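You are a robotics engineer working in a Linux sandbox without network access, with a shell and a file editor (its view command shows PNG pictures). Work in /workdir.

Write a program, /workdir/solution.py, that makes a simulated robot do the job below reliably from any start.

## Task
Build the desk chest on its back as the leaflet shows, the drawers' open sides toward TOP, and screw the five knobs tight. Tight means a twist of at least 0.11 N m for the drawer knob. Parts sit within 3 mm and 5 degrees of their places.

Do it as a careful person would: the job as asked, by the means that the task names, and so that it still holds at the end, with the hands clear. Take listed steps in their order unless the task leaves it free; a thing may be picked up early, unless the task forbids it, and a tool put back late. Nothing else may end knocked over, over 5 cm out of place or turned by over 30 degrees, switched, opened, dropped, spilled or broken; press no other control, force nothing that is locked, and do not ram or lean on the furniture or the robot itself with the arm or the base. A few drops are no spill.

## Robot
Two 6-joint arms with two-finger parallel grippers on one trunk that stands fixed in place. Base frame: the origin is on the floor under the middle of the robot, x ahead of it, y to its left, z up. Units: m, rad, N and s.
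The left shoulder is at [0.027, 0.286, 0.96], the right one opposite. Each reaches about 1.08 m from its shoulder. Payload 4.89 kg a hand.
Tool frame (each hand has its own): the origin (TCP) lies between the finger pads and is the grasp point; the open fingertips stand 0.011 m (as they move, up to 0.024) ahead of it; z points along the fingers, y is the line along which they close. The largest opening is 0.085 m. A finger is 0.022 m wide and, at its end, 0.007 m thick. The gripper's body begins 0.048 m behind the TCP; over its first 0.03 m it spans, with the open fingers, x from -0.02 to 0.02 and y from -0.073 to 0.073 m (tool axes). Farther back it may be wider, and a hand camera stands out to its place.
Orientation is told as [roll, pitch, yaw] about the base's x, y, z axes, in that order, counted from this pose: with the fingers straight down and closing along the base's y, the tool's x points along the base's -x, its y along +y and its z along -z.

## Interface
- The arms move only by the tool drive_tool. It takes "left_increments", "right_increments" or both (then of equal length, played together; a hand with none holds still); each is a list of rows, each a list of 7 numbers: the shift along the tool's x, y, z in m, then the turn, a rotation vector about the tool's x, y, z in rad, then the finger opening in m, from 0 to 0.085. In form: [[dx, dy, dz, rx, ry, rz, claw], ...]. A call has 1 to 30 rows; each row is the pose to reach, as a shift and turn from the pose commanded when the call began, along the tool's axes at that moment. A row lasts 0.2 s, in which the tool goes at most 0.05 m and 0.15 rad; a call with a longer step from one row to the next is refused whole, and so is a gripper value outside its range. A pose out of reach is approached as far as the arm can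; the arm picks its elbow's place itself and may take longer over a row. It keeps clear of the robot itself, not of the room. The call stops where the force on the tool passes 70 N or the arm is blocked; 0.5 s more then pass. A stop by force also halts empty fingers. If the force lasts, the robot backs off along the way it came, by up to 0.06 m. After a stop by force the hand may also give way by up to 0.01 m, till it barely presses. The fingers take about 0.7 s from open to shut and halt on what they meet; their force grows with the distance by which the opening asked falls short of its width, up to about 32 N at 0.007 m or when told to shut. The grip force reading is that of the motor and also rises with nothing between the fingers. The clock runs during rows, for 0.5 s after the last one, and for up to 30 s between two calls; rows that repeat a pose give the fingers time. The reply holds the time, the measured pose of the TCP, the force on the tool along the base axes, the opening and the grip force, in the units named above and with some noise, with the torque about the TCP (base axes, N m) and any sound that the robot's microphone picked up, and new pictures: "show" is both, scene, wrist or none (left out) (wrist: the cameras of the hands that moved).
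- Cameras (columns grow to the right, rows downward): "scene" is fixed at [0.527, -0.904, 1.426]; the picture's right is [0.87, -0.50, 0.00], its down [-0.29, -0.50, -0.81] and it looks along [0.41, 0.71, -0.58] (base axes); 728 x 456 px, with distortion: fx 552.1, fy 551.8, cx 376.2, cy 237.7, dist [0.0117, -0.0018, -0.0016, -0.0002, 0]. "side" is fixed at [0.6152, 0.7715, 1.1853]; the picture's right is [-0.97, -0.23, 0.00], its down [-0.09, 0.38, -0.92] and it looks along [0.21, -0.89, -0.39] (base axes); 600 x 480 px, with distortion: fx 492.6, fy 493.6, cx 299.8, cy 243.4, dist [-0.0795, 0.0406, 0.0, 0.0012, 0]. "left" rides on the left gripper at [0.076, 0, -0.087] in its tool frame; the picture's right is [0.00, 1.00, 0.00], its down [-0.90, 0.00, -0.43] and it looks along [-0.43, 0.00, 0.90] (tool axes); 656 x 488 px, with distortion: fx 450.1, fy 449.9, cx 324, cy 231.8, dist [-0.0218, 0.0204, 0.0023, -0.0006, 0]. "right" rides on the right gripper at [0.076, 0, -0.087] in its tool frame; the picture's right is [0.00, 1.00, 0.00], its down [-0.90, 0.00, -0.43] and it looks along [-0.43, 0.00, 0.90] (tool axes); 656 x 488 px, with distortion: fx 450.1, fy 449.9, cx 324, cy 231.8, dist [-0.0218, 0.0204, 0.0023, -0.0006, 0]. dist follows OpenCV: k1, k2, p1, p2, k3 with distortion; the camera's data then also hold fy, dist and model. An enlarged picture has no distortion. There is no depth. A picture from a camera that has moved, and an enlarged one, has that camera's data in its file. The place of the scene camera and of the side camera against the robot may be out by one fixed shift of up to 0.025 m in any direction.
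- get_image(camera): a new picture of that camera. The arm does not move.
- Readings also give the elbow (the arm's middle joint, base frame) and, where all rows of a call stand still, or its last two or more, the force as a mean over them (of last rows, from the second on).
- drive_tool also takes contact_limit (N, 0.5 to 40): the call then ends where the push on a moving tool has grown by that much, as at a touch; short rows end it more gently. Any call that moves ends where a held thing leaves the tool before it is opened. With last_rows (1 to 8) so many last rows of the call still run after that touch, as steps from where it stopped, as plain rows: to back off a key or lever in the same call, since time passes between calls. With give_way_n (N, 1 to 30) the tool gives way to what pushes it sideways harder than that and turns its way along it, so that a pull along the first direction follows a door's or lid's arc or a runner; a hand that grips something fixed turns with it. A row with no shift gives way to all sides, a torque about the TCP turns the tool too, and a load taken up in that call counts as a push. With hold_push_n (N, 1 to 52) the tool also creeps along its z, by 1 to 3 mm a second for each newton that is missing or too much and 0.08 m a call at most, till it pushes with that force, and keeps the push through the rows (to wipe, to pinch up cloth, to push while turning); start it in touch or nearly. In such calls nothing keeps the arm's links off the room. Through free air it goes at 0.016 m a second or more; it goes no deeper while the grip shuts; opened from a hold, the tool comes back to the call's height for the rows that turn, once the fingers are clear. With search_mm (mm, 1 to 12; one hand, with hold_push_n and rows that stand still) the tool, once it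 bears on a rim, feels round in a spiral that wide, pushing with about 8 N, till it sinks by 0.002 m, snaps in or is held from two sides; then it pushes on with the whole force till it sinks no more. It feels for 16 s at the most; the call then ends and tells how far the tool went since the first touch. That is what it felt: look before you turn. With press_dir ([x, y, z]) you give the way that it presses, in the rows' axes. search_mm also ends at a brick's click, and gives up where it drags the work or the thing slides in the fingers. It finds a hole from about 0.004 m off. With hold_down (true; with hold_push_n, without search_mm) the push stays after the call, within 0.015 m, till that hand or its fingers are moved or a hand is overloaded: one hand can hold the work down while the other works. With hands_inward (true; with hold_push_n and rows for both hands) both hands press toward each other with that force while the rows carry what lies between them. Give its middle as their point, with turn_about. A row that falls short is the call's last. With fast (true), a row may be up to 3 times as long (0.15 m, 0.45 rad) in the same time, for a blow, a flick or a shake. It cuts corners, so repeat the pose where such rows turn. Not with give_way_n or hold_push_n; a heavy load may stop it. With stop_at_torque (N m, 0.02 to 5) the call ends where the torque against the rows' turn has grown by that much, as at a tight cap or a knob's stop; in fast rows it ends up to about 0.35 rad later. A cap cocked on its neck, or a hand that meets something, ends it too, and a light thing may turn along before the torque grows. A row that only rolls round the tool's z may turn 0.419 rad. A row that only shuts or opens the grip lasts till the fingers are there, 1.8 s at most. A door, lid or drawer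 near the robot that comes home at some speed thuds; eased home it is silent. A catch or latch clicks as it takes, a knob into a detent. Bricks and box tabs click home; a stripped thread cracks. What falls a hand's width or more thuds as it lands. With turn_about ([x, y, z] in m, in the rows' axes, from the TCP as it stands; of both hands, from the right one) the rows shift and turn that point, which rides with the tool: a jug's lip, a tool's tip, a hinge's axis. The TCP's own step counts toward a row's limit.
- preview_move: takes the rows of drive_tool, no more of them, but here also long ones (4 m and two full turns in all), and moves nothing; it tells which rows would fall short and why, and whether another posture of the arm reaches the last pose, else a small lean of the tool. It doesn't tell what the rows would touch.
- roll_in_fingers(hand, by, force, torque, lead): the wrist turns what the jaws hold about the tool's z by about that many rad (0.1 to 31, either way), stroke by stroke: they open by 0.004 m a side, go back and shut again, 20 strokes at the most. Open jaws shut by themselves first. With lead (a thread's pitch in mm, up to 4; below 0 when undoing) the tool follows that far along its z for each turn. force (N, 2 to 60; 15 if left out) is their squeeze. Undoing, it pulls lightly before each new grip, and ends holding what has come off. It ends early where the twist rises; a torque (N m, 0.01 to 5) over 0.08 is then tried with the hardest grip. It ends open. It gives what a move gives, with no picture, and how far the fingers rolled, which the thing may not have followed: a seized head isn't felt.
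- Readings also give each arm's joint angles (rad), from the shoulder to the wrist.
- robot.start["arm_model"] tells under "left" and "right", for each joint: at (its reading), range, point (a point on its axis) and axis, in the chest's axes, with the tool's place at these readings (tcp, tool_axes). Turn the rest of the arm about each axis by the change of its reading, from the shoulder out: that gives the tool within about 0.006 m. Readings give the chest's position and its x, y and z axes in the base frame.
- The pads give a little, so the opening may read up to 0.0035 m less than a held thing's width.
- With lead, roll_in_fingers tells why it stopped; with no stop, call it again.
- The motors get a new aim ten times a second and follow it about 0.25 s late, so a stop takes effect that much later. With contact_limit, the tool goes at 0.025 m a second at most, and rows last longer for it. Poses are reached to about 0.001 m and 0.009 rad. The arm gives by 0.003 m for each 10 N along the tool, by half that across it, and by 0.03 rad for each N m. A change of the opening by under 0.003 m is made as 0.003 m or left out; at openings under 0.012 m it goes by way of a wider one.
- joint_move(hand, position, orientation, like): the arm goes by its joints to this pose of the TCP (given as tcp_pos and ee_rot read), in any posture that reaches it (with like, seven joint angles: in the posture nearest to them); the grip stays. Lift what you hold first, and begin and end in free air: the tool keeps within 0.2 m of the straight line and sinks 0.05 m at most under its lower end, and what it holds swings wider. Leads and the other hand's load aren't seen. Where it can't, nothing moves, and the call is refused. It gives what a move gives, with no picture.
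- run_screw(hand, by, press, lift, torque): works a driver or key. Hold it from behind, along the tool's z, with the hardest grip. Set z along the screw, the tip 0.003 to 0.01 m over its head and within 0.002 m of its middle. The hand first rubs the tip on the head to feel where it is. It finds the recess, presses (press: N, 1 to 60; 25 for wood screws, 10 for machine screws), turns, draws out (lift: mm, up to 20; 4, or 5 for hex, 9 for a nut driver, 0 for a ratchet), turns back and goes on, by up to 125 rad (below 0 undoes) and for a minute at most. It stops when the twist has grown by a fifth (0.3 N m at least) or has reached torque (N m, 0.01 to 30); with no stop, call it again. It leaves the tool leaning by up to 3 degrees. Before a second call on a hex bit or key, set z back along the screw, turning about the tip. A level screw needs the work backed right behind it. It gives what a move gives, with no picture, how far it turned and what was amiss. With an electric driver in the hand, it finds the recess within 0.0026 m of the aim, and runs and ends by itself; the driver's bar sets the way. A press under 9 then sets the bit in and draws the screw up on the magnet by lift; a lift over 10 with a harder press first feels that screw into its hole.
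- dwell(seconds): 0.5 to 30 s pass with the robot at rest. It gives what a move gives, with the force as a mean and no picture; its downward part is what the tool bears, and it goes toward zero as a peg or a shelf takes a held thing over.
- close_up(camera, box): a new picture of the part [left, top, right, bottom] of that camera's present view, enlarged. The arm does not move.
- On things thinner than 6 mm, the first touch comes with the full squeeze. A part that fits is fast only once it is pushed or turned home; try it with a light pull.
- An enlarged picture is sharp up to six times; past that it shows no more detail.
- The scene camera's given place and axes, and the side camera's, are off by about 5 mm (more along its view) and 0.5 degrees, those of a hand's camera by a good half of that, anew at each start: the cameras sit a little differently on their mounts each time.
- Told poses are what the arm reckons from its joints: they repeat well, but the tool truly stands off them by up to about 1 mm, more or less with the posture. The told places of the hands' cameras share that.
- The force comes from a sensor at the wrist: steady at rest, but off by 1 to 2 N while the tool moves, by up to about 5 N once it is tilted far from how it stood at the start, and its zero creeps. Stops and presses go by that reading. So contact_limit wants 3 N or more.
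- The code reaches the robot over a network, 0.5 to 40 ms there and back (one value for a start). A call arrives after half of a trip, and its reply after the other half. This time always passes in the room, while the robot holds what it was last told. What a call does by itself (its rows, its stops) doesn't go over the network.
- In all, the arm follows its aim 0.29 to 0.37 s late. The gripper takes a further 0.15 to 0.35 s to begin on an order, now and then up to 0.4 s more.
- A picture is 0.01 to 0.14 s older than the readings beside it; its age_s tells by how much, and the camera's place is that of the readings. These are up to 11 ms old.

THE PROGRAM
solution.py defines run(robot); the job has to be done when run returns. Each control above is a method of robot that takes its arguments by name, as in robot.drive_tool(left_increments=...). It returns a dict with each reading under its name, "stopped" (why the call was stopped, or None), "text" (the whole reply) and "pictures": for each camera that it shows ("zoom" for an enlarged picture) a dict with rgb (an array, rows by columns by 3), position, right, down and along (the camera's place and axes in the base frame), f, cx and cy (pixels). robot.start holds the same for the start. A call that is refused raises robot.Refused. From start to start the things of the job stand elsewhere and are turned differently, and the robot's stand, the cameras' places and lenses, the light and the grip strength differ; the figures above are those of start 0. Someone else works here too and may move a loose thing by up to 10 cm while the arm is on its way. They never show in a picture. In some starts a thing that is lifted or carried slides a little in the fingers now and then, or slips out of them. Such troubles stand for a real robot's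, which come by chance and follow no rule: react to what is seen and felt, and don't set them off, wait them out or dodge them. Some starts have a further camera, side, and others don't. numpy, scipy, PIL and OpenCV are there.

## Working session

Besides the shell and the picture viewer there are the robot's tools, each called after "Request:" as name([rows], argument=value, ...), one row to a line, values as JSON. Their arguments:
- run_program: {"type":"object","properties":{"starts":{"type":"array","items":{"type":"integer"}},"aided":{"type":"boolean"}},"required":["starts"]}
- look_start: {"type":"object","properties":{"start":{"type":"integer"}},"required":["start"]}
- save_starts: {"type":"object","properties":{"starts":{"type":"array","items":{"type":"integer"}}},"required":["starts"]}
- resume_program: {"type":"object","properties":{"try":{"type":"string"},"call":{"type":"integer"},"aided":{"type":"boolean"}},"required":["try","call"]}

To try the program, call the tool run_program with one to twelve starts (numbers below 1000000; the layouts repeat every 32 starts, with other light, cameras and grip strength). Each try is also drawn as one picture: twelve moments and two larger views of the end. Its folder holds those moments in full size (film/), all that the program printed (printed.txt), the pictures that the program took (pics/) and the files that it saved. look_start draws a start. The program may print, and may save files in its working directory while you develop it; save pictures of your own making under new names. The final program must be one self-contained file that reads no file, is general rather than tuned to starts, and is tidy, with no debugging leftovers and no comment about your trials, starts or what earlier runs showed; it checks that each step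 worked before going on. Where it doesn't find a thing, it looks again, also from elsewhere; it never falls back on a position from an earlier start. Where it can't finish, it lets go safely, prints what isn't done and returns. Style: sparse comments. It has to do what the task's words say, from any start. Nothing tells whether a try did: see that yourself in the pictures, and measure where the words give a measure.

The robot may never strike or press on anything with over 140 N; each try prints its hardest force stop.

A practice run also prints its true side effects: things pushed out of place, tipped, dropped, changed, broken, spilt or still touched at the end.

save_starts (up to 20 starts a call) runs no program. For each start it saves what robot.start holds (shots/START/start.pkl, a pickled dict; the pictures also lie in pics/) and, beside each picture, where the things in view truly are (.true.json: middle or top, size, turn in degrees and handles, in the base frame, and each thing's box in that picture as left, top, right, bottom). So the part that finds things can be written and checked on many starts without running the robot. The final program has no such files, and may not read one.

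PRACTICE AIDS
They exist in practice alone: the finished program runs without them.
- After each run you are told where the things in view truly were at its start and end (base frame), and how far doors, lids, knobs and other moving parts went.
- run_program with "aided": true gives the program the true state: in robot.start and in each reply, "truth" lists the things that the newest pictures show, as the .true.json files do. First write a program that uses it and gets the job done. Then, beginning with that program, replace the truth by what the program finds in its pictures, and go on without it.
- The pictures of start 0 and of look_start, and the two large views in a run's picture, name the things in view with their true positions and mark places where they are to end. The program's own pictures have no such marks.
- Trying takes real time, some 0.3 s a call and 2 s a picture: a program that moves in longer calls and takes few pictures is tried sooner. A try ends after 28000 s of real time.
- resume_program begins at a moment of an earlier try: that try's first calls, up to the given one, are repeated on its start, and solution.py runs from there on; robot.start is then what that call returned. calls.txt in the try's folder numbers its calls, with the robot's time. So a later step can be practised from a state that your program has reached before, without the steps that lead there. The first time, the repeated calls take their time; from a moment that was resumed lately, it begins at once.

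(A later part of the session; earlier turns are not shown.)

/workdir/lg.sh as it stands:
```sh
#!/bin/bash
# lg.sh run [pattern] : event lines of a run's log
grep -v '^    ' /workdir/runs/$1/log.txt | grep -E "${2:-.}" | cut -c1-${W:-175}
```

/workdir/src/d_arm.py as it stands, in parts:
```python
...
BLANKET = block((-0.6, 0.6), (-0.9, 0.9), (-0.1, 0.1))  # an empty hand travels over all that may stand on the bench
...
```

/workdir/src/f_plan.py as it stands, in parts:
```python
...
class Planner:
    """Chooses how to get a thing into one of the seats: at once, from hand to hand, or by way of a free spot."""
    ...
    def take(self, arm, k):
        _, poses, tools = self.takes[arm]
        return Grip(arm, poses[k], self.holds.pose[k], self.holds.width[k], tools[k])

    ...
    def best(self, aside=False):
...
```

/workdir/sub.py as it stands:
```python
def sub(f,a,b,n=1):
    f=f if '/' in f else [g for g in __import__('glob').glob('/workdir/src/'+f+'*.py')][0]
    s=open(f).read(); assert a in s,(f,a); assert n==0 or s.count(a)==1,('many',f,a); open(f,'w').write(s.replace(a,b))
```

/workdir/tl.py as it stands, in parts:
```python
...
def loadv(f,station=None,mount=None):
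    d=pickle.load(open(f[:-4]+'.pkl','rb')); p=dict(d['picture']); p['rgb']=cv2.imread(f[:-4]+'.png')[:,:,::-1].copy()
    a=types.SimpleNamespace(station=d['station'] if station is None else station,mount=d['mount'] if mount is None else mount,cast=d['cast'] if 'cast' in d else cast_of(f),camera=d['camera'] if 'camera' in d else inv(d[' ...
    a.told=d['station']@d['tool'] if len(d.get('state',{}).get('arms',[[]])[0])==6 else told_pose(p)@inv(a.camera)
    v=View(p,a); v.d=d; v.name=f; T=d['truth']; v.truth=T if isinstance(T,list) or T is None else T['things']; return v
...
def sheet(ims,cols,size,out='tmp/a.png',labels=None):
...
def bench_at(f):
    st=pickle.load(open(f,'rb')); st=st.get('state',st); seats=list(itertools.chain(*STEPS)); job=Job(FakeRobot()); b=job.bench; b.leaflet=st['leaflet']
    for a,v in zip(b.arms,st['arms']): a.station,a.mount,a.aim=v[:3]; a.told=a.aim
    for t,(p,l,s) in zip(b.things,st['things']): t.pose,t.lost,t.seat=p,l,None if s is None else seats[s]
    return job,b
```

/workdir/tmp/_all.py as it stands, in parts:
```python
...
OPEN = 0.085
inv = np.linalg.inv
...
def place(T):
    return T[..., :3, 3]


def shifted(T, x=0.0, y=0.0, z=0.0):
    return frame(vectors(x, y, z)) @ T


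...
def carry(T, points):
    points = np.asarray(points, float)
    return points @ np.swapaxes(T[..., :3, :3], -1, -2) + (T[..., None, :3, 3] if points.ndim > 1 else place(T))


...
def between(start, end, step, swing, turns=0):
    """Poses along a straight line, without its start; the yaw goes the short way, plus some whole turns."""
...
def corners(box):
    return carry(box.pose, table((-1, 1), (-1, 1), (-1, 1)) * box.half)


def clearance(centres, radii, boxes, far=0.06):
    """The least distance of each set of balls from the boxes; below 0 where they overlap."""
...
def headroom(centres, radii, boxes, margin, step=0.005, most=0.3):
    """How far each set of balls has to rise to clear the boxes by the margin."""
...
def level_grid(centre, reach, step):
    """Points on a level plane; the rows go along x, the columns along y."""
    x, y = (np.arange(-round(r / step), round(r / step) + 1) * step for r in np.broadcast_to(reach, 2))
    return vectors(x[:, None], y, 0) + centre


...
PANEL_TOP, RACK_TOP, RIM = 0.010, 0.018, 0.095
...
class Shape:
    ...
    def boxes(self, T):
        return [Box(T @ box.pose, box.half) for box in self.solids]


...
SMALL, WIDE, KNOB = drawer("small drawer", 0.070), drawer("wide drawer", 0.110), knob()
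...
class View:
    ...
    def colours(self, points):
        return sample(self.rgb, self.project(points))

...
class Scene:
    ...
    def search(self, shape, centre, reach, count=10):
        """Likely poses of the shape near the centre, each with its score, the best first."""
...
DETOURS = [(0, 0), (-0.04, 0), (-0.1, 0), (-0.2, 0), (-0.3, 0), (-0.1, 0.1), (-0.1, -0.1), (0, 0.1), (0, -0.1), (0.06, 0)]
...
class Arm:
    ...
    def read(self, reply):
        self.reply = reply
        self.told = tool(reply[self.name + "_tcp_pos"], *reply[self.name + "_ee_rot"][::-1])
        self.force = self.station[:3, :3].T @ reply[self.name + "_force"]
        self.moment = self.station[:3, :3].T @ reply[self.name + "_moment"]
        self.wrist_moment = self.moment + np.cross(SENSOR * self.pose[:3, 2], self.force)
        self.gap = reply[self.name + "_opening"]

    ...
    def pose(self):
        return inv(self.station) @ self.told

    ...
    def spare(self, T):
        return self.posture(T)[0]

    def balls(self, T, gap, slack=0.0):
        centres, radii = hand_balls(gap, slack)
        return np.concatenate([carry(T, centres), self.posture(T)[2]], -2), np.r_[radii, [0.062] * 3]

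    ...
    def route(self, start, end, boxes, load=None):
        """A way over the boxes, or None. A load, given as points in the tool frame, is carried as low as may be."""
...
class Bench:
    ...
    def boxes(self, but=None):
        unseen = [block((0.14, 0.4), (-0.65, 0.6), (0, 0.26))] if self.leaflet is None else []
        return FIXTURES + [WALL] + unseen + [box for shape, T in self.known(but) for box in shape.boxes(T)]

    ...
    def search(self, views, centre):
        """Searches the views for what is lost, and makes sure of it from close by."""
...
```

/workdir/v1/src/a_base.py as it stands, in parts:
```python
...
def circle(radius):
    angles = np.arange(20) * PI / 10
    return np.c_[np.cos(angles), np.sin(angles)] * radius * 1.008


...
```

```bash
cd /workdir && cat > tmp/t2.py <<'E'
exec(open('/workdir/tl.py').read())
run='037_start39'
fs=sorted(glob.glob(f'runs/{run}/*_r.png'))
early=[f for f in fs if '_stud_' in f][:1]; late=[f for f in fs if '_home_' in f][-1:]
cal=[f for f in fs if '_cal_' in f]
ims=[]
for f in [x for x in fs if '_stud_' in x][2:4]+[x for x in fs if '_home_' in x][-2:]:
    v=loadv(f); g=level_grid((-0.02,0,PANEL_TOP),(0.1,0.17),0.0004)[::-1,::-1]
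    im=(255*(v.colours(g)[...,::-1].clip(0,255)/255)**0.7).astype(np.uint8).copy()
    for x,y in ((-0.0907,0.14),(-0.0907,-0.14),(-0.0907,0.07),(-0.0907,-0.07),(-0.06,-0.14),(0.06,-0.14)):
        cv2.circle(im,(int((0.17-y)/0.0004),int((0.08-x)/0.0004)),2,(255,255,0),-1)
    ims.append(im); print(f)
sheet(ims,2,(850,500))
E
python3 tmp/t2.py
```

```text
runs/037_start39/147_stud_r.png
runs/037_start39/148_stud_r.png
runs/037_start39/233_home_r.png
runs/037_start39/234_home_r.png
```

View /workdir/tmp/a.png

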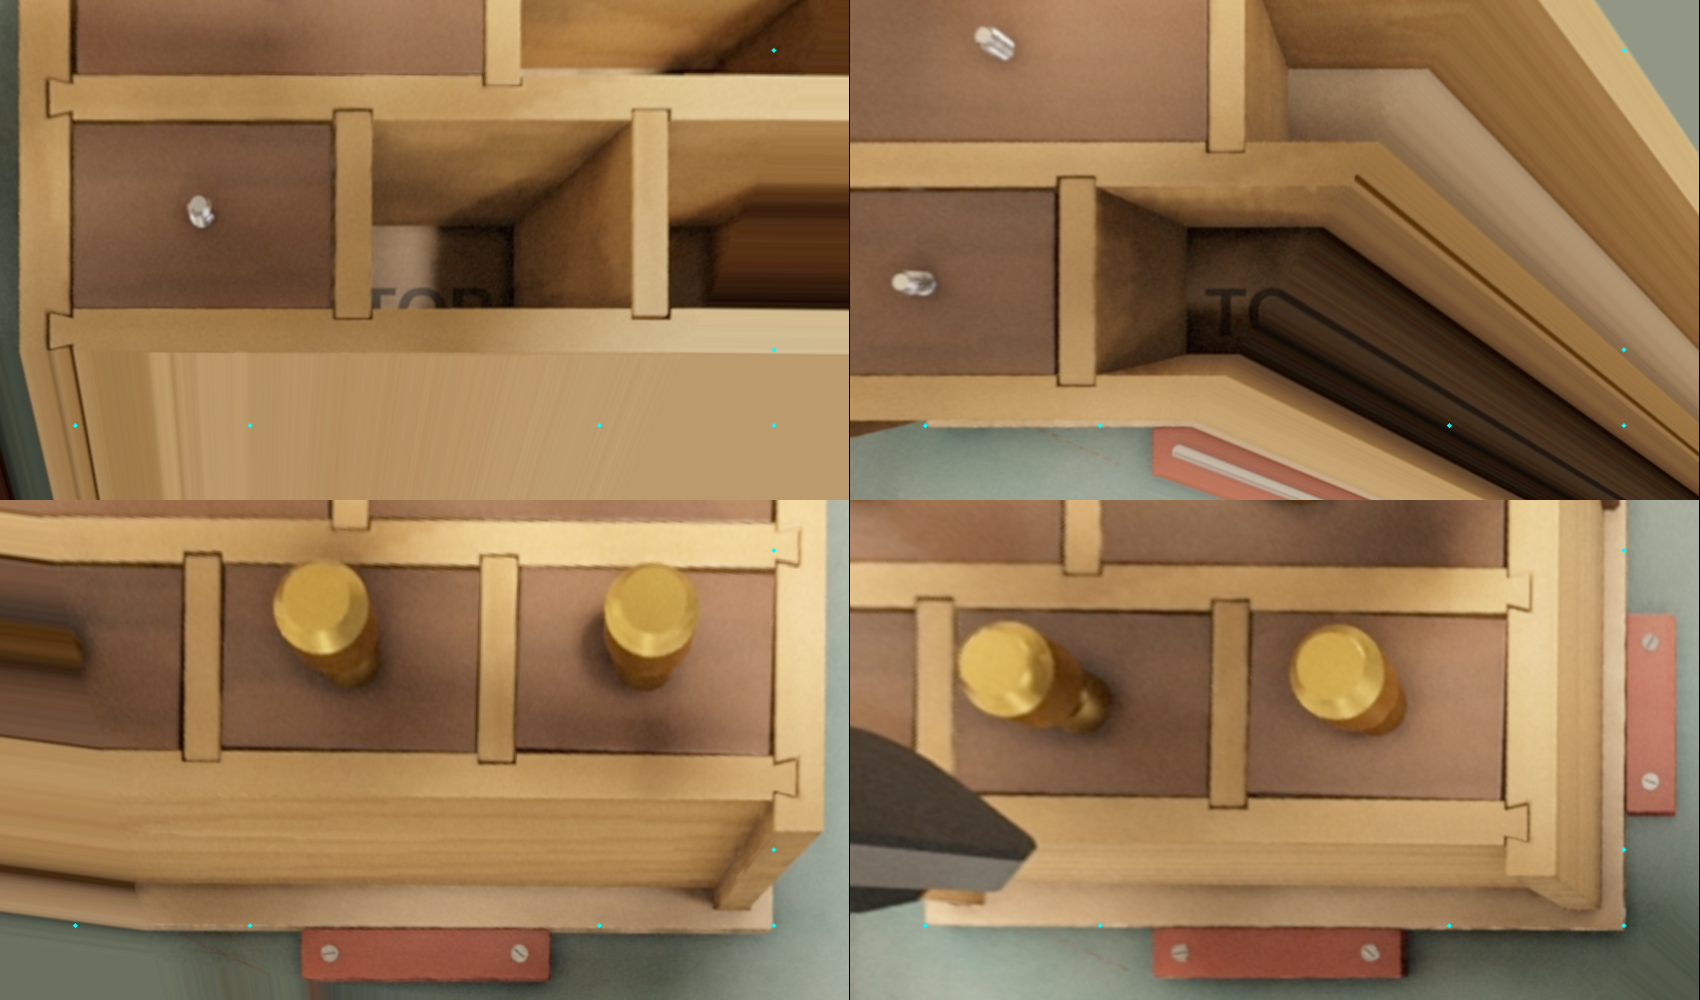

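```bash
cd /workdir && W=170 ./lg.sh 037_start40 | awk '/PLAN knob/{f=1} f' | grep -v -E "last look|ADV" | sed 's/truth.*//' | sed -n 8,62p
```

```text
 stud 2 [-0.3 -0.5]
 regard 199 True s0.56/0.56 d[-0.2  0.1 -1.1][0 7 0] TAKEN 
 screw True 147s -2.243 2.857
 check 202_home_r knob seated s0.62 vis0.59 d[ 0.1 -0.7  0.6][0 6 0] 
 check 204_study_r knob ok s0.66 vis0.59 d[-0.  -0.2  0.1][   0    0 1642] 
PLAN knob T[-0.0631 -0.3034  0.012 ][ 0.   -0.    2.11]  0.58 r w23 tip[ 0  0 -8] tilt0.00 -> knob 3
 stud 2 [-0.6 -0.4]
TROUBLE a knob slipped out of the fingers
 search 214_rev_r knob [-0.157 -0.082  0.03 ] [0.79, 0.48, 0.28] T[-0.1345 -0.1047  0.0112][ 0.    0.   -2.24] 
 search 218_close_r knob [-0.135 -0.105  0.011] [0.75, 0.53, 0.26] T[-0.1345 -0.1048  0.0115][ 0.    0.   -0.88] 
 check 214_rev_r knob ok s0.80 vis0.63 d[-0.1 -0.  -0.1][ 0  0 34] 
 check 220_study_r knob ok s0.79 vis0.65 d[-0.1 -0.1  0. ][   0    0 1051] 
PLAN knob T[-0.1347 -0.1047  0.0113][-0.    0.    2.96]  10.44 r w23 tip[5 0 1] tilt1.04 -> T[-0.     -0.28    0.0115][-1.21  1.21  1.21]
TROUBLE a knob slipped out of the fingers
 search 228_rev_r knob [-0.232 -0.112  0.03 ] [0.79, 0.56, 0.37] T[-0.1986 -0.1039  0.0111][ 0.   0.  -1.7] 
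 search 232_close_r knob [-0.199 -0.104  0.011] [0.75, 0.5, 0.25] T[-0.1985 -0.1039  0.0116][ 0.    0.   -2.43] 
 check 228_rev_r knob ok s0.79 vis0.63 d[ 0.1 -0.1  0.6][   0    0 -793] 
 check 234_study_r knob ok s0.77 vis0.65 d[-0.1 -0.2 -0.1][  0   0 460] 
PLAN knob T[-0.1987 -0.1039  0.0111][ 0.    0.   -2.09]  10.52 r w23 tip[5 0 1] tilt1.04 -> T[-0.     -0.28    0.0115][-1.21  1.21  1.21]
 regard 237 True s0.67/0.67 d[-0.6  0.2 -0.2][0 4 0]  
 check 239_study_r knob ok s0.61 vis0.48 d[ 0.3  3.8 -0.3][  -47    47 -3137] 
PLAN knob T[-0.0035 -0.2801  0.0117][-1.25 -1.21 -1.22]  5.53 r w23 tip[3 0 1] tilt0.80 -> T[ 0.025  -0.28    0.0115][0. 0. 0.]
TROUBLE the fingers did not get hold of a knob
 check 247_rev_r knob ok s0.71 vis0.59 d[ 0.2 -0.1 -0.2][   0    0 1651] 
 check 247_rev_r knob ok s0.70 vis0.48 d[ 0.2  0.2 -0. ][   0    0 1441] 
 check 247_rev_r knob ok s0.67 vis0.47 d[ 0.2 -0.3 -0.1][ 40 -21  -2] 
 check 249_study_r knob ok s0.65 vis0.48 d[ 0.8  0.7 -0.3][-47  24   2] 
PLAN knob T[-0.0032 -0.2805  0.0127][-1.26 -1.21 -1.23]  6.95 r w23 tip[-6  0  4] tilt0.00 -> T[ 0.025  -0.28    0.0115][ 0.   -1.57  0.  ]
 regard 252 False s0.48/0.62 d[ 2.6  0.1 -1.7][  0 -51   0] TAKEN 
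 check 254_study_r knob ok s0.61 vis0.45 d[-0.1  0.3 -0.3][-58 -43   3] 
PLAN knob T[ 0.0256 -0.2796  0.0105][-0.05 -1.61 -0.05]  5.54 r w23 tip[-3  0  1] tilt0.61 -> T[ 0.05   -0.28    0.0115][-0.   -0.   -1.57]
 regard 257 True s0.47/0.53 d[ 1.7  0.2 -0.1][  0 -43   0] TAKEN 
 check 259_study_r knob ok s0.69 vis0.60 d[0.9 0.4 1.7][    3    -2 -2368] 
PLAN knob T[ 0.0505 -0.2805  0.0119][ 0.   -0.    2.35]  0.63 r w23 tip[ 0  0 -8] tilt0.00 -> knob 3
 stud 2 [-0.8  0. ]
 regard 264 True s0.57/0.57 d[-0.4  0.1 -0.8][0 3 0]  
 screw True 231s -2.061 3.039
 check 267_home_r knob seated s0.65 vis0.60 d[ 0.7 -0.1  0.7][-5  4  0] 
 check 269_study_r knob ok s0.70 vis0.59 d[-0.2  0.  -0.3][   0    0 1013] 
PLAN knob T[ 0.1818 -0.3197  0.0118][ 0.   -0.    2.87]  1.03 r w23 tip[ 3  0 -5] tilt0.30 -> knob 4
 stud 2 [-0.6 -0.1]
 regard 274 True s0.55/0.55 d[-0.4  0.1 -0.4][0 1 0]  
 screw True 204s -2.148 2.952
 check 277_home_r knob seated s0.63 vis0.59 d[ 0.4 -0.3  0.4][0 7 0] 
 check 279_study_r knob ok s0.68 vis0.59 d[-0.1 -0.2  0. ][    0     0 -2361] 
PLAN knob T[ 0.0216 -0.3774  0.0122][ 0.   -0.    1.23]  0.60 r w23 tip[ 0  0 -8] tilt0.00 -> knob 5
 stud 2 [-0.8  0. ]
 regard 284 True s0.54/0.54 d[-0.   0.1 -0.8][0 4 0]  
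 screw False 306s -2.243 2.857
TROUBLE a knob does not get tight
 check 292_rev_r knob ok s0.66 vis0.59 d[-0.3 -0.2  0.5][   -4    -3 -2983] 
 check 294_study_r knob ok s0.68 vis0.59 d[ 0.   0.1 -0.1][    0     0 -1884] 
PLAN knob T[-0.0376 -0.081   0.107 ][-0.   -0.   -2.01]  0.60 r w23 tip[ 0  0 -8] tilt0.00 -> knob 5
 stud 5 None
TROUBLE the stud for the knob 5 is not to be seen
```

```bash
cd /workdir && grep -h " screw " runs/037*/log.txt | awk '{printf "%s%s ", $2=="True"?"":"F", $3}'; echo; n=$(grep -n "regard 284" runs/037_start40/log.txt | head -1 | cut -d: -f1); m=$(grep -n "screw False" runs/037_start40/log.txt | head -1 | cut -d: -f1); echo $n $m; sed -n "$((n+1)),$((m))p" runs/037_start40/log.txt | cut -c5-185 | sed 's/T\[.*\]\[//; s/  */ /g; s/ m0\.[0-9]*//' | awk 'NR<34 || NR>150'
```

```text
159s 140s 129s 134s 131s 153s 132s 128s 128s 131s 152s 130s 128s 130s 128s 169s 147s 139s 129s 140s 172s 155s 163s 132s 127s 156s 177s 138s 131s 183s 154s 147s 231s 204s F306s 154s 171s 148s 166s 174s 147s 142s 132s 137s 141s 153s 128s 128s 129s 130s 186s 128s 130s 137s 131s 145s 133s 126s 130s 128s 
1024 1142
1119 r t2235 3 -0. 0.01 0.3 ] e [ 0.3 -0.2 -0.1 -3.2 4.2 -3.2] F [-0.1 -0.1 -0.1] M [ 0.02 -0. 0.01] b0.01 g 0.0228 
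1120 r t2237 8 -0. 0. 0.3] e [ 0.5 -0.3 8.6 -2.6 2.3 -3.2] F [-0.2 0.3 0.8] M [-0.03 -0.03 0.02] b-0.00 g 0.0228 in row 7 (right hand): th
1121 r t2239 6 -0. 0. 0.3] e [-0.5 -0.2 -0. -2.6 2.3 -3.2] F [-0.9 0.3 -0.3] M [-0.06 -0.1 0. ] b0.03 g 0.0228 
1123 r t2240 1 -0. 0.01 0.3 ] e [-0.3 -0.3 -0.4 -3.2 4.2 -3.2] F [-0.6 0.4 0.1] M [-0.06 -0.06 0.02] b0.03 g 0.0228 
1124 r t2243 11 -0. 0. 0.3] e [ 0. -0.4 1.3 -2.6 2.3 -3.2] F [ 0. -0.2 3. ] M [-0.01 0.03 0. ] b0.04 g 0.0228 
1125 r t2247 19 0. -0. -2.24] e [-0.7 -0.4 1. 0.8 -2.7 5.1] F [0.4 0.2 3.5] M [-0.09 0.03 0.02] b-0.03 g 0.0228 
1126 r t2254 21 0. 0. 2.86] e [ 0.5 0. 0. -1.3 2.9 1.1] F [ 0.2 0.2 -0.2] M [-0.03 0.04 0.03] b-0.01 g 0.0224 
1128 r t2262 37 0. -0. -2.24] e [-0.1 0.2 0.9 1.2 -3. 4.1] F [2.3 2. 2.5] M [0. 0.01 0.02] b0.43 g 0.0224 
1129 r t2269 21 0. 0. 2.86] e [ 0.6 -0.2 0. -1.9 1. 2.1] F [-0.1 0.1 -0.2] M [-0.01 0.01 0.02] b-0.02 g 0.0224 
1131 r t2277 37 0. -0. -2.24] e [-0.1 0.3 1.2 0.4 -2.4 3.1] F [1.3 0.9 3.3] M [-0.01 0.05 0.03] b0.18 g 0.0224 
1132 r t2283 21 0. 0. 2.86] e [-0.2 -0.1 0.2 -1.3 2.9 3.1] F [-0.1 0.3 -0.2] M [-0.03 0.03 0.01] b-0.05 g 0.0224 
1134 r t2292 37 -0. -0. -2.24] e [-0.2 0. 1.2 -2.7 0.1 1.1] F [0.4 0.3 2.4] M [-0.05 0.08 0.02] b-0.02 g 0.0224 
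1135 r t2298 21 0. -0. 2.86] e [ 0.3 -0.1 0.1 0.1 0.5 3.1] F [0. 0.3 0.2] M [-0.04 0.01 0.01] b-0.01 g 0.0224 
1137 r t2306 37 0. -0. -2.24] e [ 0.1 0.3 0.9 -1.2 -1.1 1.1] F [0.3 0.6 3. ] M [-0.05 0. 0.02] b0.06 g 0.0224 
1138 r t2312 21 0.01 -0. 2.86] e [-0.2 0. -0. 3.1 3.7 6.1] F [-0.1 0.5 0.2] M [-0.03 -0.04 0.02] b0.01 g 0.0224 
1140 r t2321 37 -0. -0. -2.24] e [ 0.1 -0.2 1. -2.3 2.3 3.1] F [0.1 0.5 2.5] M [-0.05 0.07 0.02] b-0.02 g 0.0224 
1141 r t2327 21 0. 0. 2.86] e [-0. -0.1 0.4 -2.3 3.2 1.1] F [0.1 0.8 0.3] M [-0.07 0. 0.02] b0.00 g 0.0224 
1143 r t2339 52 0. -0. -2.24] e [-0.3 -0.1 1.2 0.6 -3.8 1.1] F [0.5 0.2 3.2] M [-0.04 0. 0.01] b0.04 g 0.0224 
1144 r t2345 21 0. 0. 2.86] e [-0.4 0.1 0. -1.3 2.9 -0.9] F [0.3 0.4 0.2] M [-0.02 0.04 0.01] b-0.01 g 0.0224 
1146 r t2356 51 0. -0. -1.72] e [ 0. -0.3 0.5 -3.3 -2.5 519.1] F [0. 0.3 1.1] M [-0.06 0.02 -0.04] b-0.02 g 0.0224 in row 17 (right h
1147 r t2361 20 0. 0. 2.87] e [ 0. -0.1 0.2 -1.3 2.9 10.1] F [ 0.2 0.4 -0. ] M [-0.07 0.06 0.01] b-0.03 g 0.0335 
1148 r t2363 3 0. 0. 2.87] e [ 0.1 -0.1 0.2 -1.3 3. 10.1] F [-0.4 0.3 0.1] M [-0.06 -0.03 0. ] b-0.02 g 0.0335 
1149 r t2364 3 0. 0. 2.87] e [ 0.1 -0.1 0.2 -1.3 3. 10.1] F [-0.1 0.4 0. ] M [-0.08 0.01 0.01] b-0.02 g 0.0335 
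1150 r t2365 3 0. 0. 2.87] e [ 0.1 -0.2 0.2 -1.3 3. 10.1] F [0. 0.6 0.3] M [-0.09 0.03 0.01] b-0.03 g 0.0335 
1151 r t2367 1 0. 0. 2.87] e [ 0.1 -0.1 0.2 -1.3 3. 10.1] F [-0.1 0.6 0.4] M [-0.04 -0.01 0.02] b-0.02 g 0.0228 
1152 r t2368 3 0. 0. 2.83] e [ 0.3 0. 1.2 -1.2 3. 10.1] F [0.8 0.3 2.3] M [-0.01 -0. 0.09] b0.10 g 0.0228 
1153 r t2369 3 0. 0. 2.8] e [ 0.2 0.1 1.1 -1.1 3. 13.1] F [-0.8 -0.1 2.7] M [ 0.06 -0.11 0.14] b-0.02 g 0.0228 
1154 r t2370 3 0. -0. 2.76] e [ 0.1 0.2 1. 0.8 2.3 12.1] F [0.2 0.4 2.6] M [-0.05 0. 0.12] b0.02 g 0.0228 
1155 r t2372 3 0. -0. 2.73] e [-0. 0.3 0.9 0.9 2.3 13.1] F [0.1 0.4 2.8] M [-0.04 0. 0.1 ] b0.01 g 0.0228 
1156 r t2373 3 0. -0. 2.69] e [-0. 0.3 0.9 0.9 2.2 10.1] F [-2.2 0.5 3.1] M [ 0.02 -0.01 0.06] b-0.32 g 0.0224 
1157 r t2374 3 0. -0. 2.66] e [-0.1 0.4 0.8 1. 2.2 12.1] F [0.2 0.4 2.9] M [-0.06 0.02 0.12] b0.01 g 0.0224 
1158 r t2376 3 0. -0. 2.62] e [-0.2 0.4 0.7 1.6 3.1 12.1] F [-2.3 0.5 3.2] M [ 0.01 -0. 0.13] b-0.33 g 0.0224 
1159 r t2377 3 0. -0. 2.59] e [-0.2 0.4 0.7 1.7 3. 14.1] F [0. 0.3 3. ] M [-0.04 -0.02 0.18] b0.01 g 0.0224 
```

```bash
cd /workdir && sed -n "1058,1142p" runs/037_start40/log.txt | cut -c5-185 | sed 's/T\[.*\]\[//; s/  */ /g; s/ m0\.[0-9]*//; s/e \[[^]]*\]//' | awk '{print}' | cut -c1-110 | awk 'NR<16 || NR>68'; python3 - <<'E'
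import re,glob
for f in sorted(glob.glob('/workdir/runs/037*/log.txt')):
    t=open(f).read().split('\n'); out=[]
    for i,l in enumerate(t):
        if l.startswith(' screw'):
            m=[re.search(r'M \[([^]]*)\]',x).group(1).split()[2] for x in t[i-12:i] if ' M [' in x]
            out.append(' '.join(m[-7:-1]))
    print(f[-10:-8],' | '.join(out))
E
```

```text
1160 r t2378 3 0. -0. 2.56]  F [ 1.3 -0. 2.7] M [-0.07 0.14 0.19] b0.08 g 0.0224 
1161 r t2380 3 0. -0. 2.52]  F [ 0.2 -0.2 2.7] M [0.01 0.01 0.2 ] b0.03 g 0.0224 
1162 r t2381 3 0.01 -0. 2.49]  F [ 0.1 -0.2 3. ] M [ 0.01 -0.03 0.2 ] b0.05 g 0.0224 
1163 r t2382 3 0. -0. 2.45]  F [-0.4 -0.6 3. ] M [ 0.08 -0.08 0.18] b0.02 g 0.0228 
1164 r t2383 3 0.01 -0. 2.42]  F [-2.6 0.3 3.1] M [ 0.02 -0.03 0.16] b-0.30 g 0.0228 
1165 r t2385 3 0. -0. 2.38]  F [-0.1 -0.3 2.8] M [ 0.04 -0.03 0.16] b0.01 g 0.0228 
1166 r t2386 3 0.01 0. 2.35]  F [-2.2 1. 0. ] M [-0.03 0.09 0.12] b-0.37 g 0.0228 
1168 r t2399 46 0. 0. -2.23]  F [0.1 0.1 0.6] M [-0.03 -0.01 0.21] b0.00 g 0.0224 
1169 r t2405 21 0. 0. 2.87]  F [ 0.4 0.3 -0. ] M [-0.11 0.08 -0.01] b-0.00 g 0.0224 
1170 r t2406 52 0. 0. 2.83]  F [ 0.4 -0.2 0.6] M [ 0.03 0.07 -0.16] b-0.01 g 0.0228 in row
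1171 r t2408 5 0. 0. 2.87]  F [0. 0. 0.] M [ 0. 0.02 -0.01] b-0.02 g 0.0335 
1172 r t2409 3 0. 0. 2.87]  F [0.1 0.1 0.2] M [-0.02 0.03 0. ] b-0.01 g 0.0335 
1173 r t2410 3 0. 0. 2.87]  F [-0.1 0. -0.1] M [0. 0. 0.] b-0.01 g 0.0335 
1174 r t2412 3 0. 0. 2.87]  F [0. 0.1 0. ] M [-0.01 0.01 0. ] b-0.01 g 0.0335 
1175 r t2413 1 0. 0. 2.87]  F [0.1 0.2 0.1] M [-0.03 0.03 -0.01] b-0.01 g 0.0228 
1231 r t2516 3 0. -0. 2.59]  F [-2.2 1.3 0.2] M [-0.05 0.05 0.07] b-0.39 g 0.0224 
1232 r t2517 3 -0. -0. 2.55]  F [-0.1 -0.1 -0.2] M [-0.03 -0.09 0.11] b0.09 g 0.0224 
1233 r t2519 3 0. -0. 2.52]  F [0.3 0.2 0.6] M [-0.05 0.07 0.17] b-0.01 g 0.0224 
1234 r t2520 3 0. -0. 2.49]  F [-0.2 -0.1 0.4] M [0.01 0.01 0.21] b-0.03 g 0.0224 
1235 r t2521 3 0. -0. 2.48]  F [0. 0.3 0.8] M [-0.05 0.02 0.19] b-0.01 g 0.0224 
1236 r t2522 3 0. -0. 2.48]  F [0. 0.3 0.5] M [-0.05 0.04 0.2 ] b-0.03 g 0.0224 
1237 r t2524 3 0. -0. 2.48]  F [-0.2 0.2 0.4] M [-0.04 0.02 0.15] b-0.03 g 0.0224 
1238 r t2525 3 0. -0. 2.45]  F [ 0. -0.1 0.4] M [0. 0.04 0.21] b-0.02 g 0.0228 
1239 r t2526 3 0. -0. 2.45]  F [-0.1 -0.3 0.2] M [0.02 0.02 0.18] b-0.01 g 0.0228 
1240 r t2528 3 0. -0. 2.45]  F [-0.4 -0.4 0.4] M [ 0.04 -0.03 0.2 ] b-0.01 g 0.0228 
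1241 r t2529 3 0. -0. 2.45]  F [-0.1 -0.3 0.4] M [0.04 0.02 0.17] b-0.02 g 0.0228 
1242 r t2530 3 0. -0. 2.41]  F [ 0.5 0.2 -0.5] M [-0.04 0.09 0.18] b-0.01 g 0.0228 
1243 r t2532 3 0. -0. 2.38]  F [-0.1 0.1 -0.1] M [-0.01 -0. 0.17] b-0.01 g 0.0228 
1244 r t2533 3 0. -0. 2.34]  F [ 0. -0. 0.2] M [0. 0.04 0.14] b-0.03 g 0.0228 
1246 r t2543 46 -0. 0. -2.23]  F [ 0. -0.1 0.2] M [0.02 0.02 0.19] b-0.01 g 0.0224 
1247 r t2549 21 0. 0. 2.86]  F [-0.8 0.7 0.2] M [-0.02 -0.08 0.02] b-0.06 g 0.0228 
ew False 306s -2.243 2.857
33 0.13 0.18 0.17 0.25 0.25 0.25 | 0.2 0.15 0.16 0.24 0.21 0.23 | -0.01 -0.01 0.04 0.23 0.23 0.2 | 0.12 0.16 0.2 0.25 0.23 0.21 | 0.04 0.19 0.18 0.25 0.22 0.22
34 0.13 0.15 0.16 0.22 0.18 0.2 | 0.2 0.17 0.17 0.22 0.22 0.19 | -0.02 0.05 0.19 0.33 0.3 0.27 | -0.01 -0.02 0.07 0.23 0.21 0.2 | 0.2 0.15 0.17 0.22 0.2 0.22
35 0.02 0.02 0.23 0.41 0.35 0.3 | -0.01 0.19 0.2 0.39 0.37 0.35 | -0. -0. -0. 0.42 0.41 0.35 | 0.19 0.19 0.18 0.31 0.28 0.24 | -0. -0.02 -0.02 0.27 0.31 0.3
36 0.26 0.2 0.23 0.27 0.27 0.25 | 0.2 0.2 0.2 0.27 0.25 0.21 | 0.05 0.01 0.1 0.31 0.28 0.27 | 0.01 0.18 0.2 0.23 0.22 0.22 | 0.13 0.15 0.19 0.26 0.23 0.25
37 0.13 0.21 0.24 0.32 0.3 0.32 | 0.04 0.04 0.04 0.29 0.25 0.25 | 0.24 0.24 0.23 0.37 0.33 0.31 | 0.19 0.18 0.2 0.24 0.23 0.2 | -0.03 -0.02 -0.02 0.21 0.19 0.19
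39 0.24 0.24 0.23 0.26 0.27 0.23 | 0.12 0.14 0.19 0.21 0.2 0.23 | 0.18 0.17 0.17 0.22 0.21 0.18 | 0.02 0.17 0.17 0.21 0.2 0.18 | 0.13 0.17 0.18 0.22 0.22 0.19
40 0.18 0.17 0.16 0.2 0.2 0.17 | 0.19 0.19 0.17 0.21 0.19 0.19 | 0.11 0.15 0.17 0.19 0.18 0.17 | 0.13 0.13 0.16 0.23 0.22 0.21 | 0.2 0.17 0.18 0.17 0.14 0.19
42 0.19 0.18 0.17 0.2 0.19 0.17 | -0.01 -0.04 0.14 0.22 0.2 0.18 | 0.16 0.19 0.21 0.23 0.2 0.22 | 0.11 0.14 0.17 0.2 0.16 0.19 | 0. 0.04 0.18 0.22 0.19 0.2
43 -0.02 0.16 0.18 0.27 0.25 0.23 | 0.23 0.18 0.16 0.29 0.28 0.24 | 0.18 0.2 0.19 0.23 0.23 0.19 | 0.19 0.16 0.15 0.25 0.22 0.22 | 0.16 0.15 0.14 0.26 0.26 0.24
44 0.2 0.2 0.2 0.23 0.2 0.18 | -0.04 -0.01 0.14 0.19 0.19 0.16 | -0.02 -0.02 -0.01 0.23 0.25 0.21 | -0.02 -0.02 0.02 0.32 0.32 0.27 | 0.03 0.18 0.18 0.21 0.19 0.17
45 0.06 0.14 0.24 0.27 0.29 0.26 | 0.06 0.16 0.18 0.28 0.23 0.25 | 0.03 0.19 0.19 0.24 0.24 0.25 | 0.12 0.12 0.14 0.23 0.22 0.2 | 0.16 0.19 0.2 0.27 0.25 0.23
46 0.01 -0.01 0.19 0.29 0.27 0.25 | 0.21 0.2 0.19 0.42 0.35 0.34 | -0. -0. -0.01 0.33 0.28 0.26 | -0.01 0.14 0.19 0.29 0.26 0.24 | -0.01 -0.01 0.2 0.47 0.41 0.41
```

```bash
cd /workdir && grep -h -o "heard.*" runs/037*/log.txt | sort | uniq -c | sort -rn | head; cat > tmp/k3.py <<'E'
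exec(open('/workdir/tl.py').read())
job,b=bench_at('runs/037_start36/state_516.pkl')
th=[t for t in b.things if t.shape is WIDE and t.pose[0,3]>0.2][0]; a=b.right
P=Planner(b,th,[s for s in th.seats]); p=P.best(); a.width=p.take.width
start=shifted(p.take.tool,z=0.018); end=shifted(p.put.pose,z=0.025)@p.take.hold; load=carry(inv(p.take.hold),WIDE.core); boxes=b.boxes(th)
print(place(start),[round(float(a.spare(shifted(start,z=z))),3) for z in (0,0.02,0.04,0.06,0.1)], a.route(start,end,boxes,load) is None)
for x,y in DETOURS[:5]:
    stops=[start,shifted(start,x,y),shifted(end,x,y),end]; legs=[between(u,v,0.02,0.125) for u,v in zip(stops,stops[1:])]; path=np.concatenate([[start],*legs,[end]])
    path[:,2,3]=min(start[2,3],end[2,3]); c,r=a.balls(path,a.width); c,r=np.concatenate([c,carry(path,load)],1),np.r_[r,[0.004]*len(load)]
    print(x,(headroom(c,r,boxes,0.025)*1000).astype(int)[:22])
print([(t.shape.name,place(t.pose).round(2)) for t in b.things if not t.seat])
E
python3 tmp/k3.py
```

```text
[ 0.1789 -0.3544  0.0997] [0.033, 0.033, 0.033, 0.032, 0.028] False
0 [266 266 252 235 212 189 171 147 123  98  91 104 101 102 102 102 102 104 102 102 102 106]
-0.04 [266 242 211 188 171 149 125 102  84  61 103 101 101 102 102 102 102 102 105 105 107 114]
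-0.1 [266 242 211 179 147 116  93  71  50  30  30 100 102 101 101 102 102 102 102 107 110 111]
-0.2 [266 242 211 179 147 116  84  51  17  20  22  32  28  32  29  29  93 106 104 101 105 102]
-0.3 [266 242 211 179 147 116  84  51  17  20  22  17   7   7   7   7   7   7  23  17   7  12]
[('wide drawer', array([ 0.23, -0.33,  0.04])), ('wide drawer', array([-0.01, -0.48,  0.04])), ('small drawer', array([-0.18, -0.44,  0.04])), ('knob', array([-0.18, -0.29,  0.01])), ('knob', array([ 0.11, -0.22,  0.01])), ('knob', array([ 0.07, -0.26,  0.01])), ('knob', array([-0.19, -0.09,  0.01])), ('knob', array([ 0.01, -0.21,  0.01]))]
```

```bash
cd /workdir && python3 - <<'E'
from sub import sub
# routes
sub('d_','''        routes = []
        for (x, y), turns''','''        tall = [box for box in boxes if corners(box)[:, 2].max() > 0.25]
        low = [box for box in boxes if corners(box)[:, 2].max() <= 0.25] + [BLANKET] * (load is None)

        def balls(path):
            centres, radii = self.balls(path, OPEN if load is None else self.width)
            return (centres, radii) if load is None else (np.concatenate([centres, carry(path, load)], 1), np.r_[radii, [0.004] * len(load)])

        routes, berth = [], min(margin, clearance(*balls(np.array([start, end])), tall).min() - 0.002)
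        for (x, y), turns''')
sub('d_','''            centres, radii = self.balls(path, OPEN if load is None else self.width)
            if load is None:
                needed = path[:, 2, 3] + headroom(centres, radii, boxes + [BLANKET], margin)
            else:
                centres, radii = np.concatenate([centres, carry(path, load)], 1), np.r_[radii, [0.004] * len(load)]
                needed = path[:, 2, 3] + headroom(centres, radii, boxes, margin)
''','''            needed = path[:, 2, 3] + headroom(*balls(path), low, margin)
            needed += headroom(*balls(shifted(path, z=needed - path[:, 2, 3])), tall, berth)
''')
E
sed -n '/def route/,/def travel/p' src/d_arm.py
```

```text
    def route(self, start, end, boxes, load=None):
        """A way over the boxes, or None. A load, given as points in the tool frame, is carried as low as may be."""
        step, margin = (0.04, 0.03) if load is None else (0.02, 0.025)
        tall = [box for box in boxes if corners(box)[:, 2].max() > 0.25]
        low = [box for box in boxes if corners(box)[:, 2].max() <= 0.25] + [BLANKET] * (load is None)

        def balls(path):
            centres, radii = self.balls(path, OPEN if load is None else self.width)
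            return (centres, radii) if load is None else (np.concatenate([centres, carry(path, load)], 1), np.r_[radii, [0.004] * len(load)])

        routes, berth = [], min(margin, clearance(*balls(np.array([start, end])), tall).min() - 0.002)
        for (x, y), turns in itertools.product(DETOURS, (0, 1, -1)):
            stops = [start, shifted(start, x, y), shifted(end, x, y), end]
            legs = [between(a, b, step, 0.125, n) for a, b, n in zip(stops, stops[1:], (0, turns, 0))]
            path = np.concatenate([[start], *legs, [end]] if x or y else [[start], legs[1], [end]])
            if self.spare(path[1:]).min() < -0.1:
                continue
            if load is not None:
                path[:, 2, 3] = min(start[2, 3], end[2, 3])
            needed = path[:, 2, 3] + headroom(*balls(path), low, margin)
            needed += headroom(*balls(shifted(path, z=needed - path[:, 2, 3])), tall, berth)
            needed[[0, -2]] = np.maximum(needed[[0, -2]], (start[2, 3], end[2, 3]))
            count = np.arange(len(path))
            path[:, 2, 3] = np.max(needed - 0.04 * np.maximum(abs(count[:, None] - count) - 0.5, 0), 1)
            path[-1] = end
            if self.spare(path[1:]).min() >= min(0.002, self.spare(start) - 0.003) and needed.max() < 0.75:
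                if load is None:
                    return path
                middles = carry(path, load.mean(0))
                off_bench = clearance(middles[:, None] * (1, 1, 0), 0, [BENCH]) > 0
                routes.append((np.sum(0.02 + carry(path, load)[..., 2].min(1) + off_bench), len(routes), path))
        return min(routes)[2] if routes else None

    def travel(self, end, boxes, **options):
```

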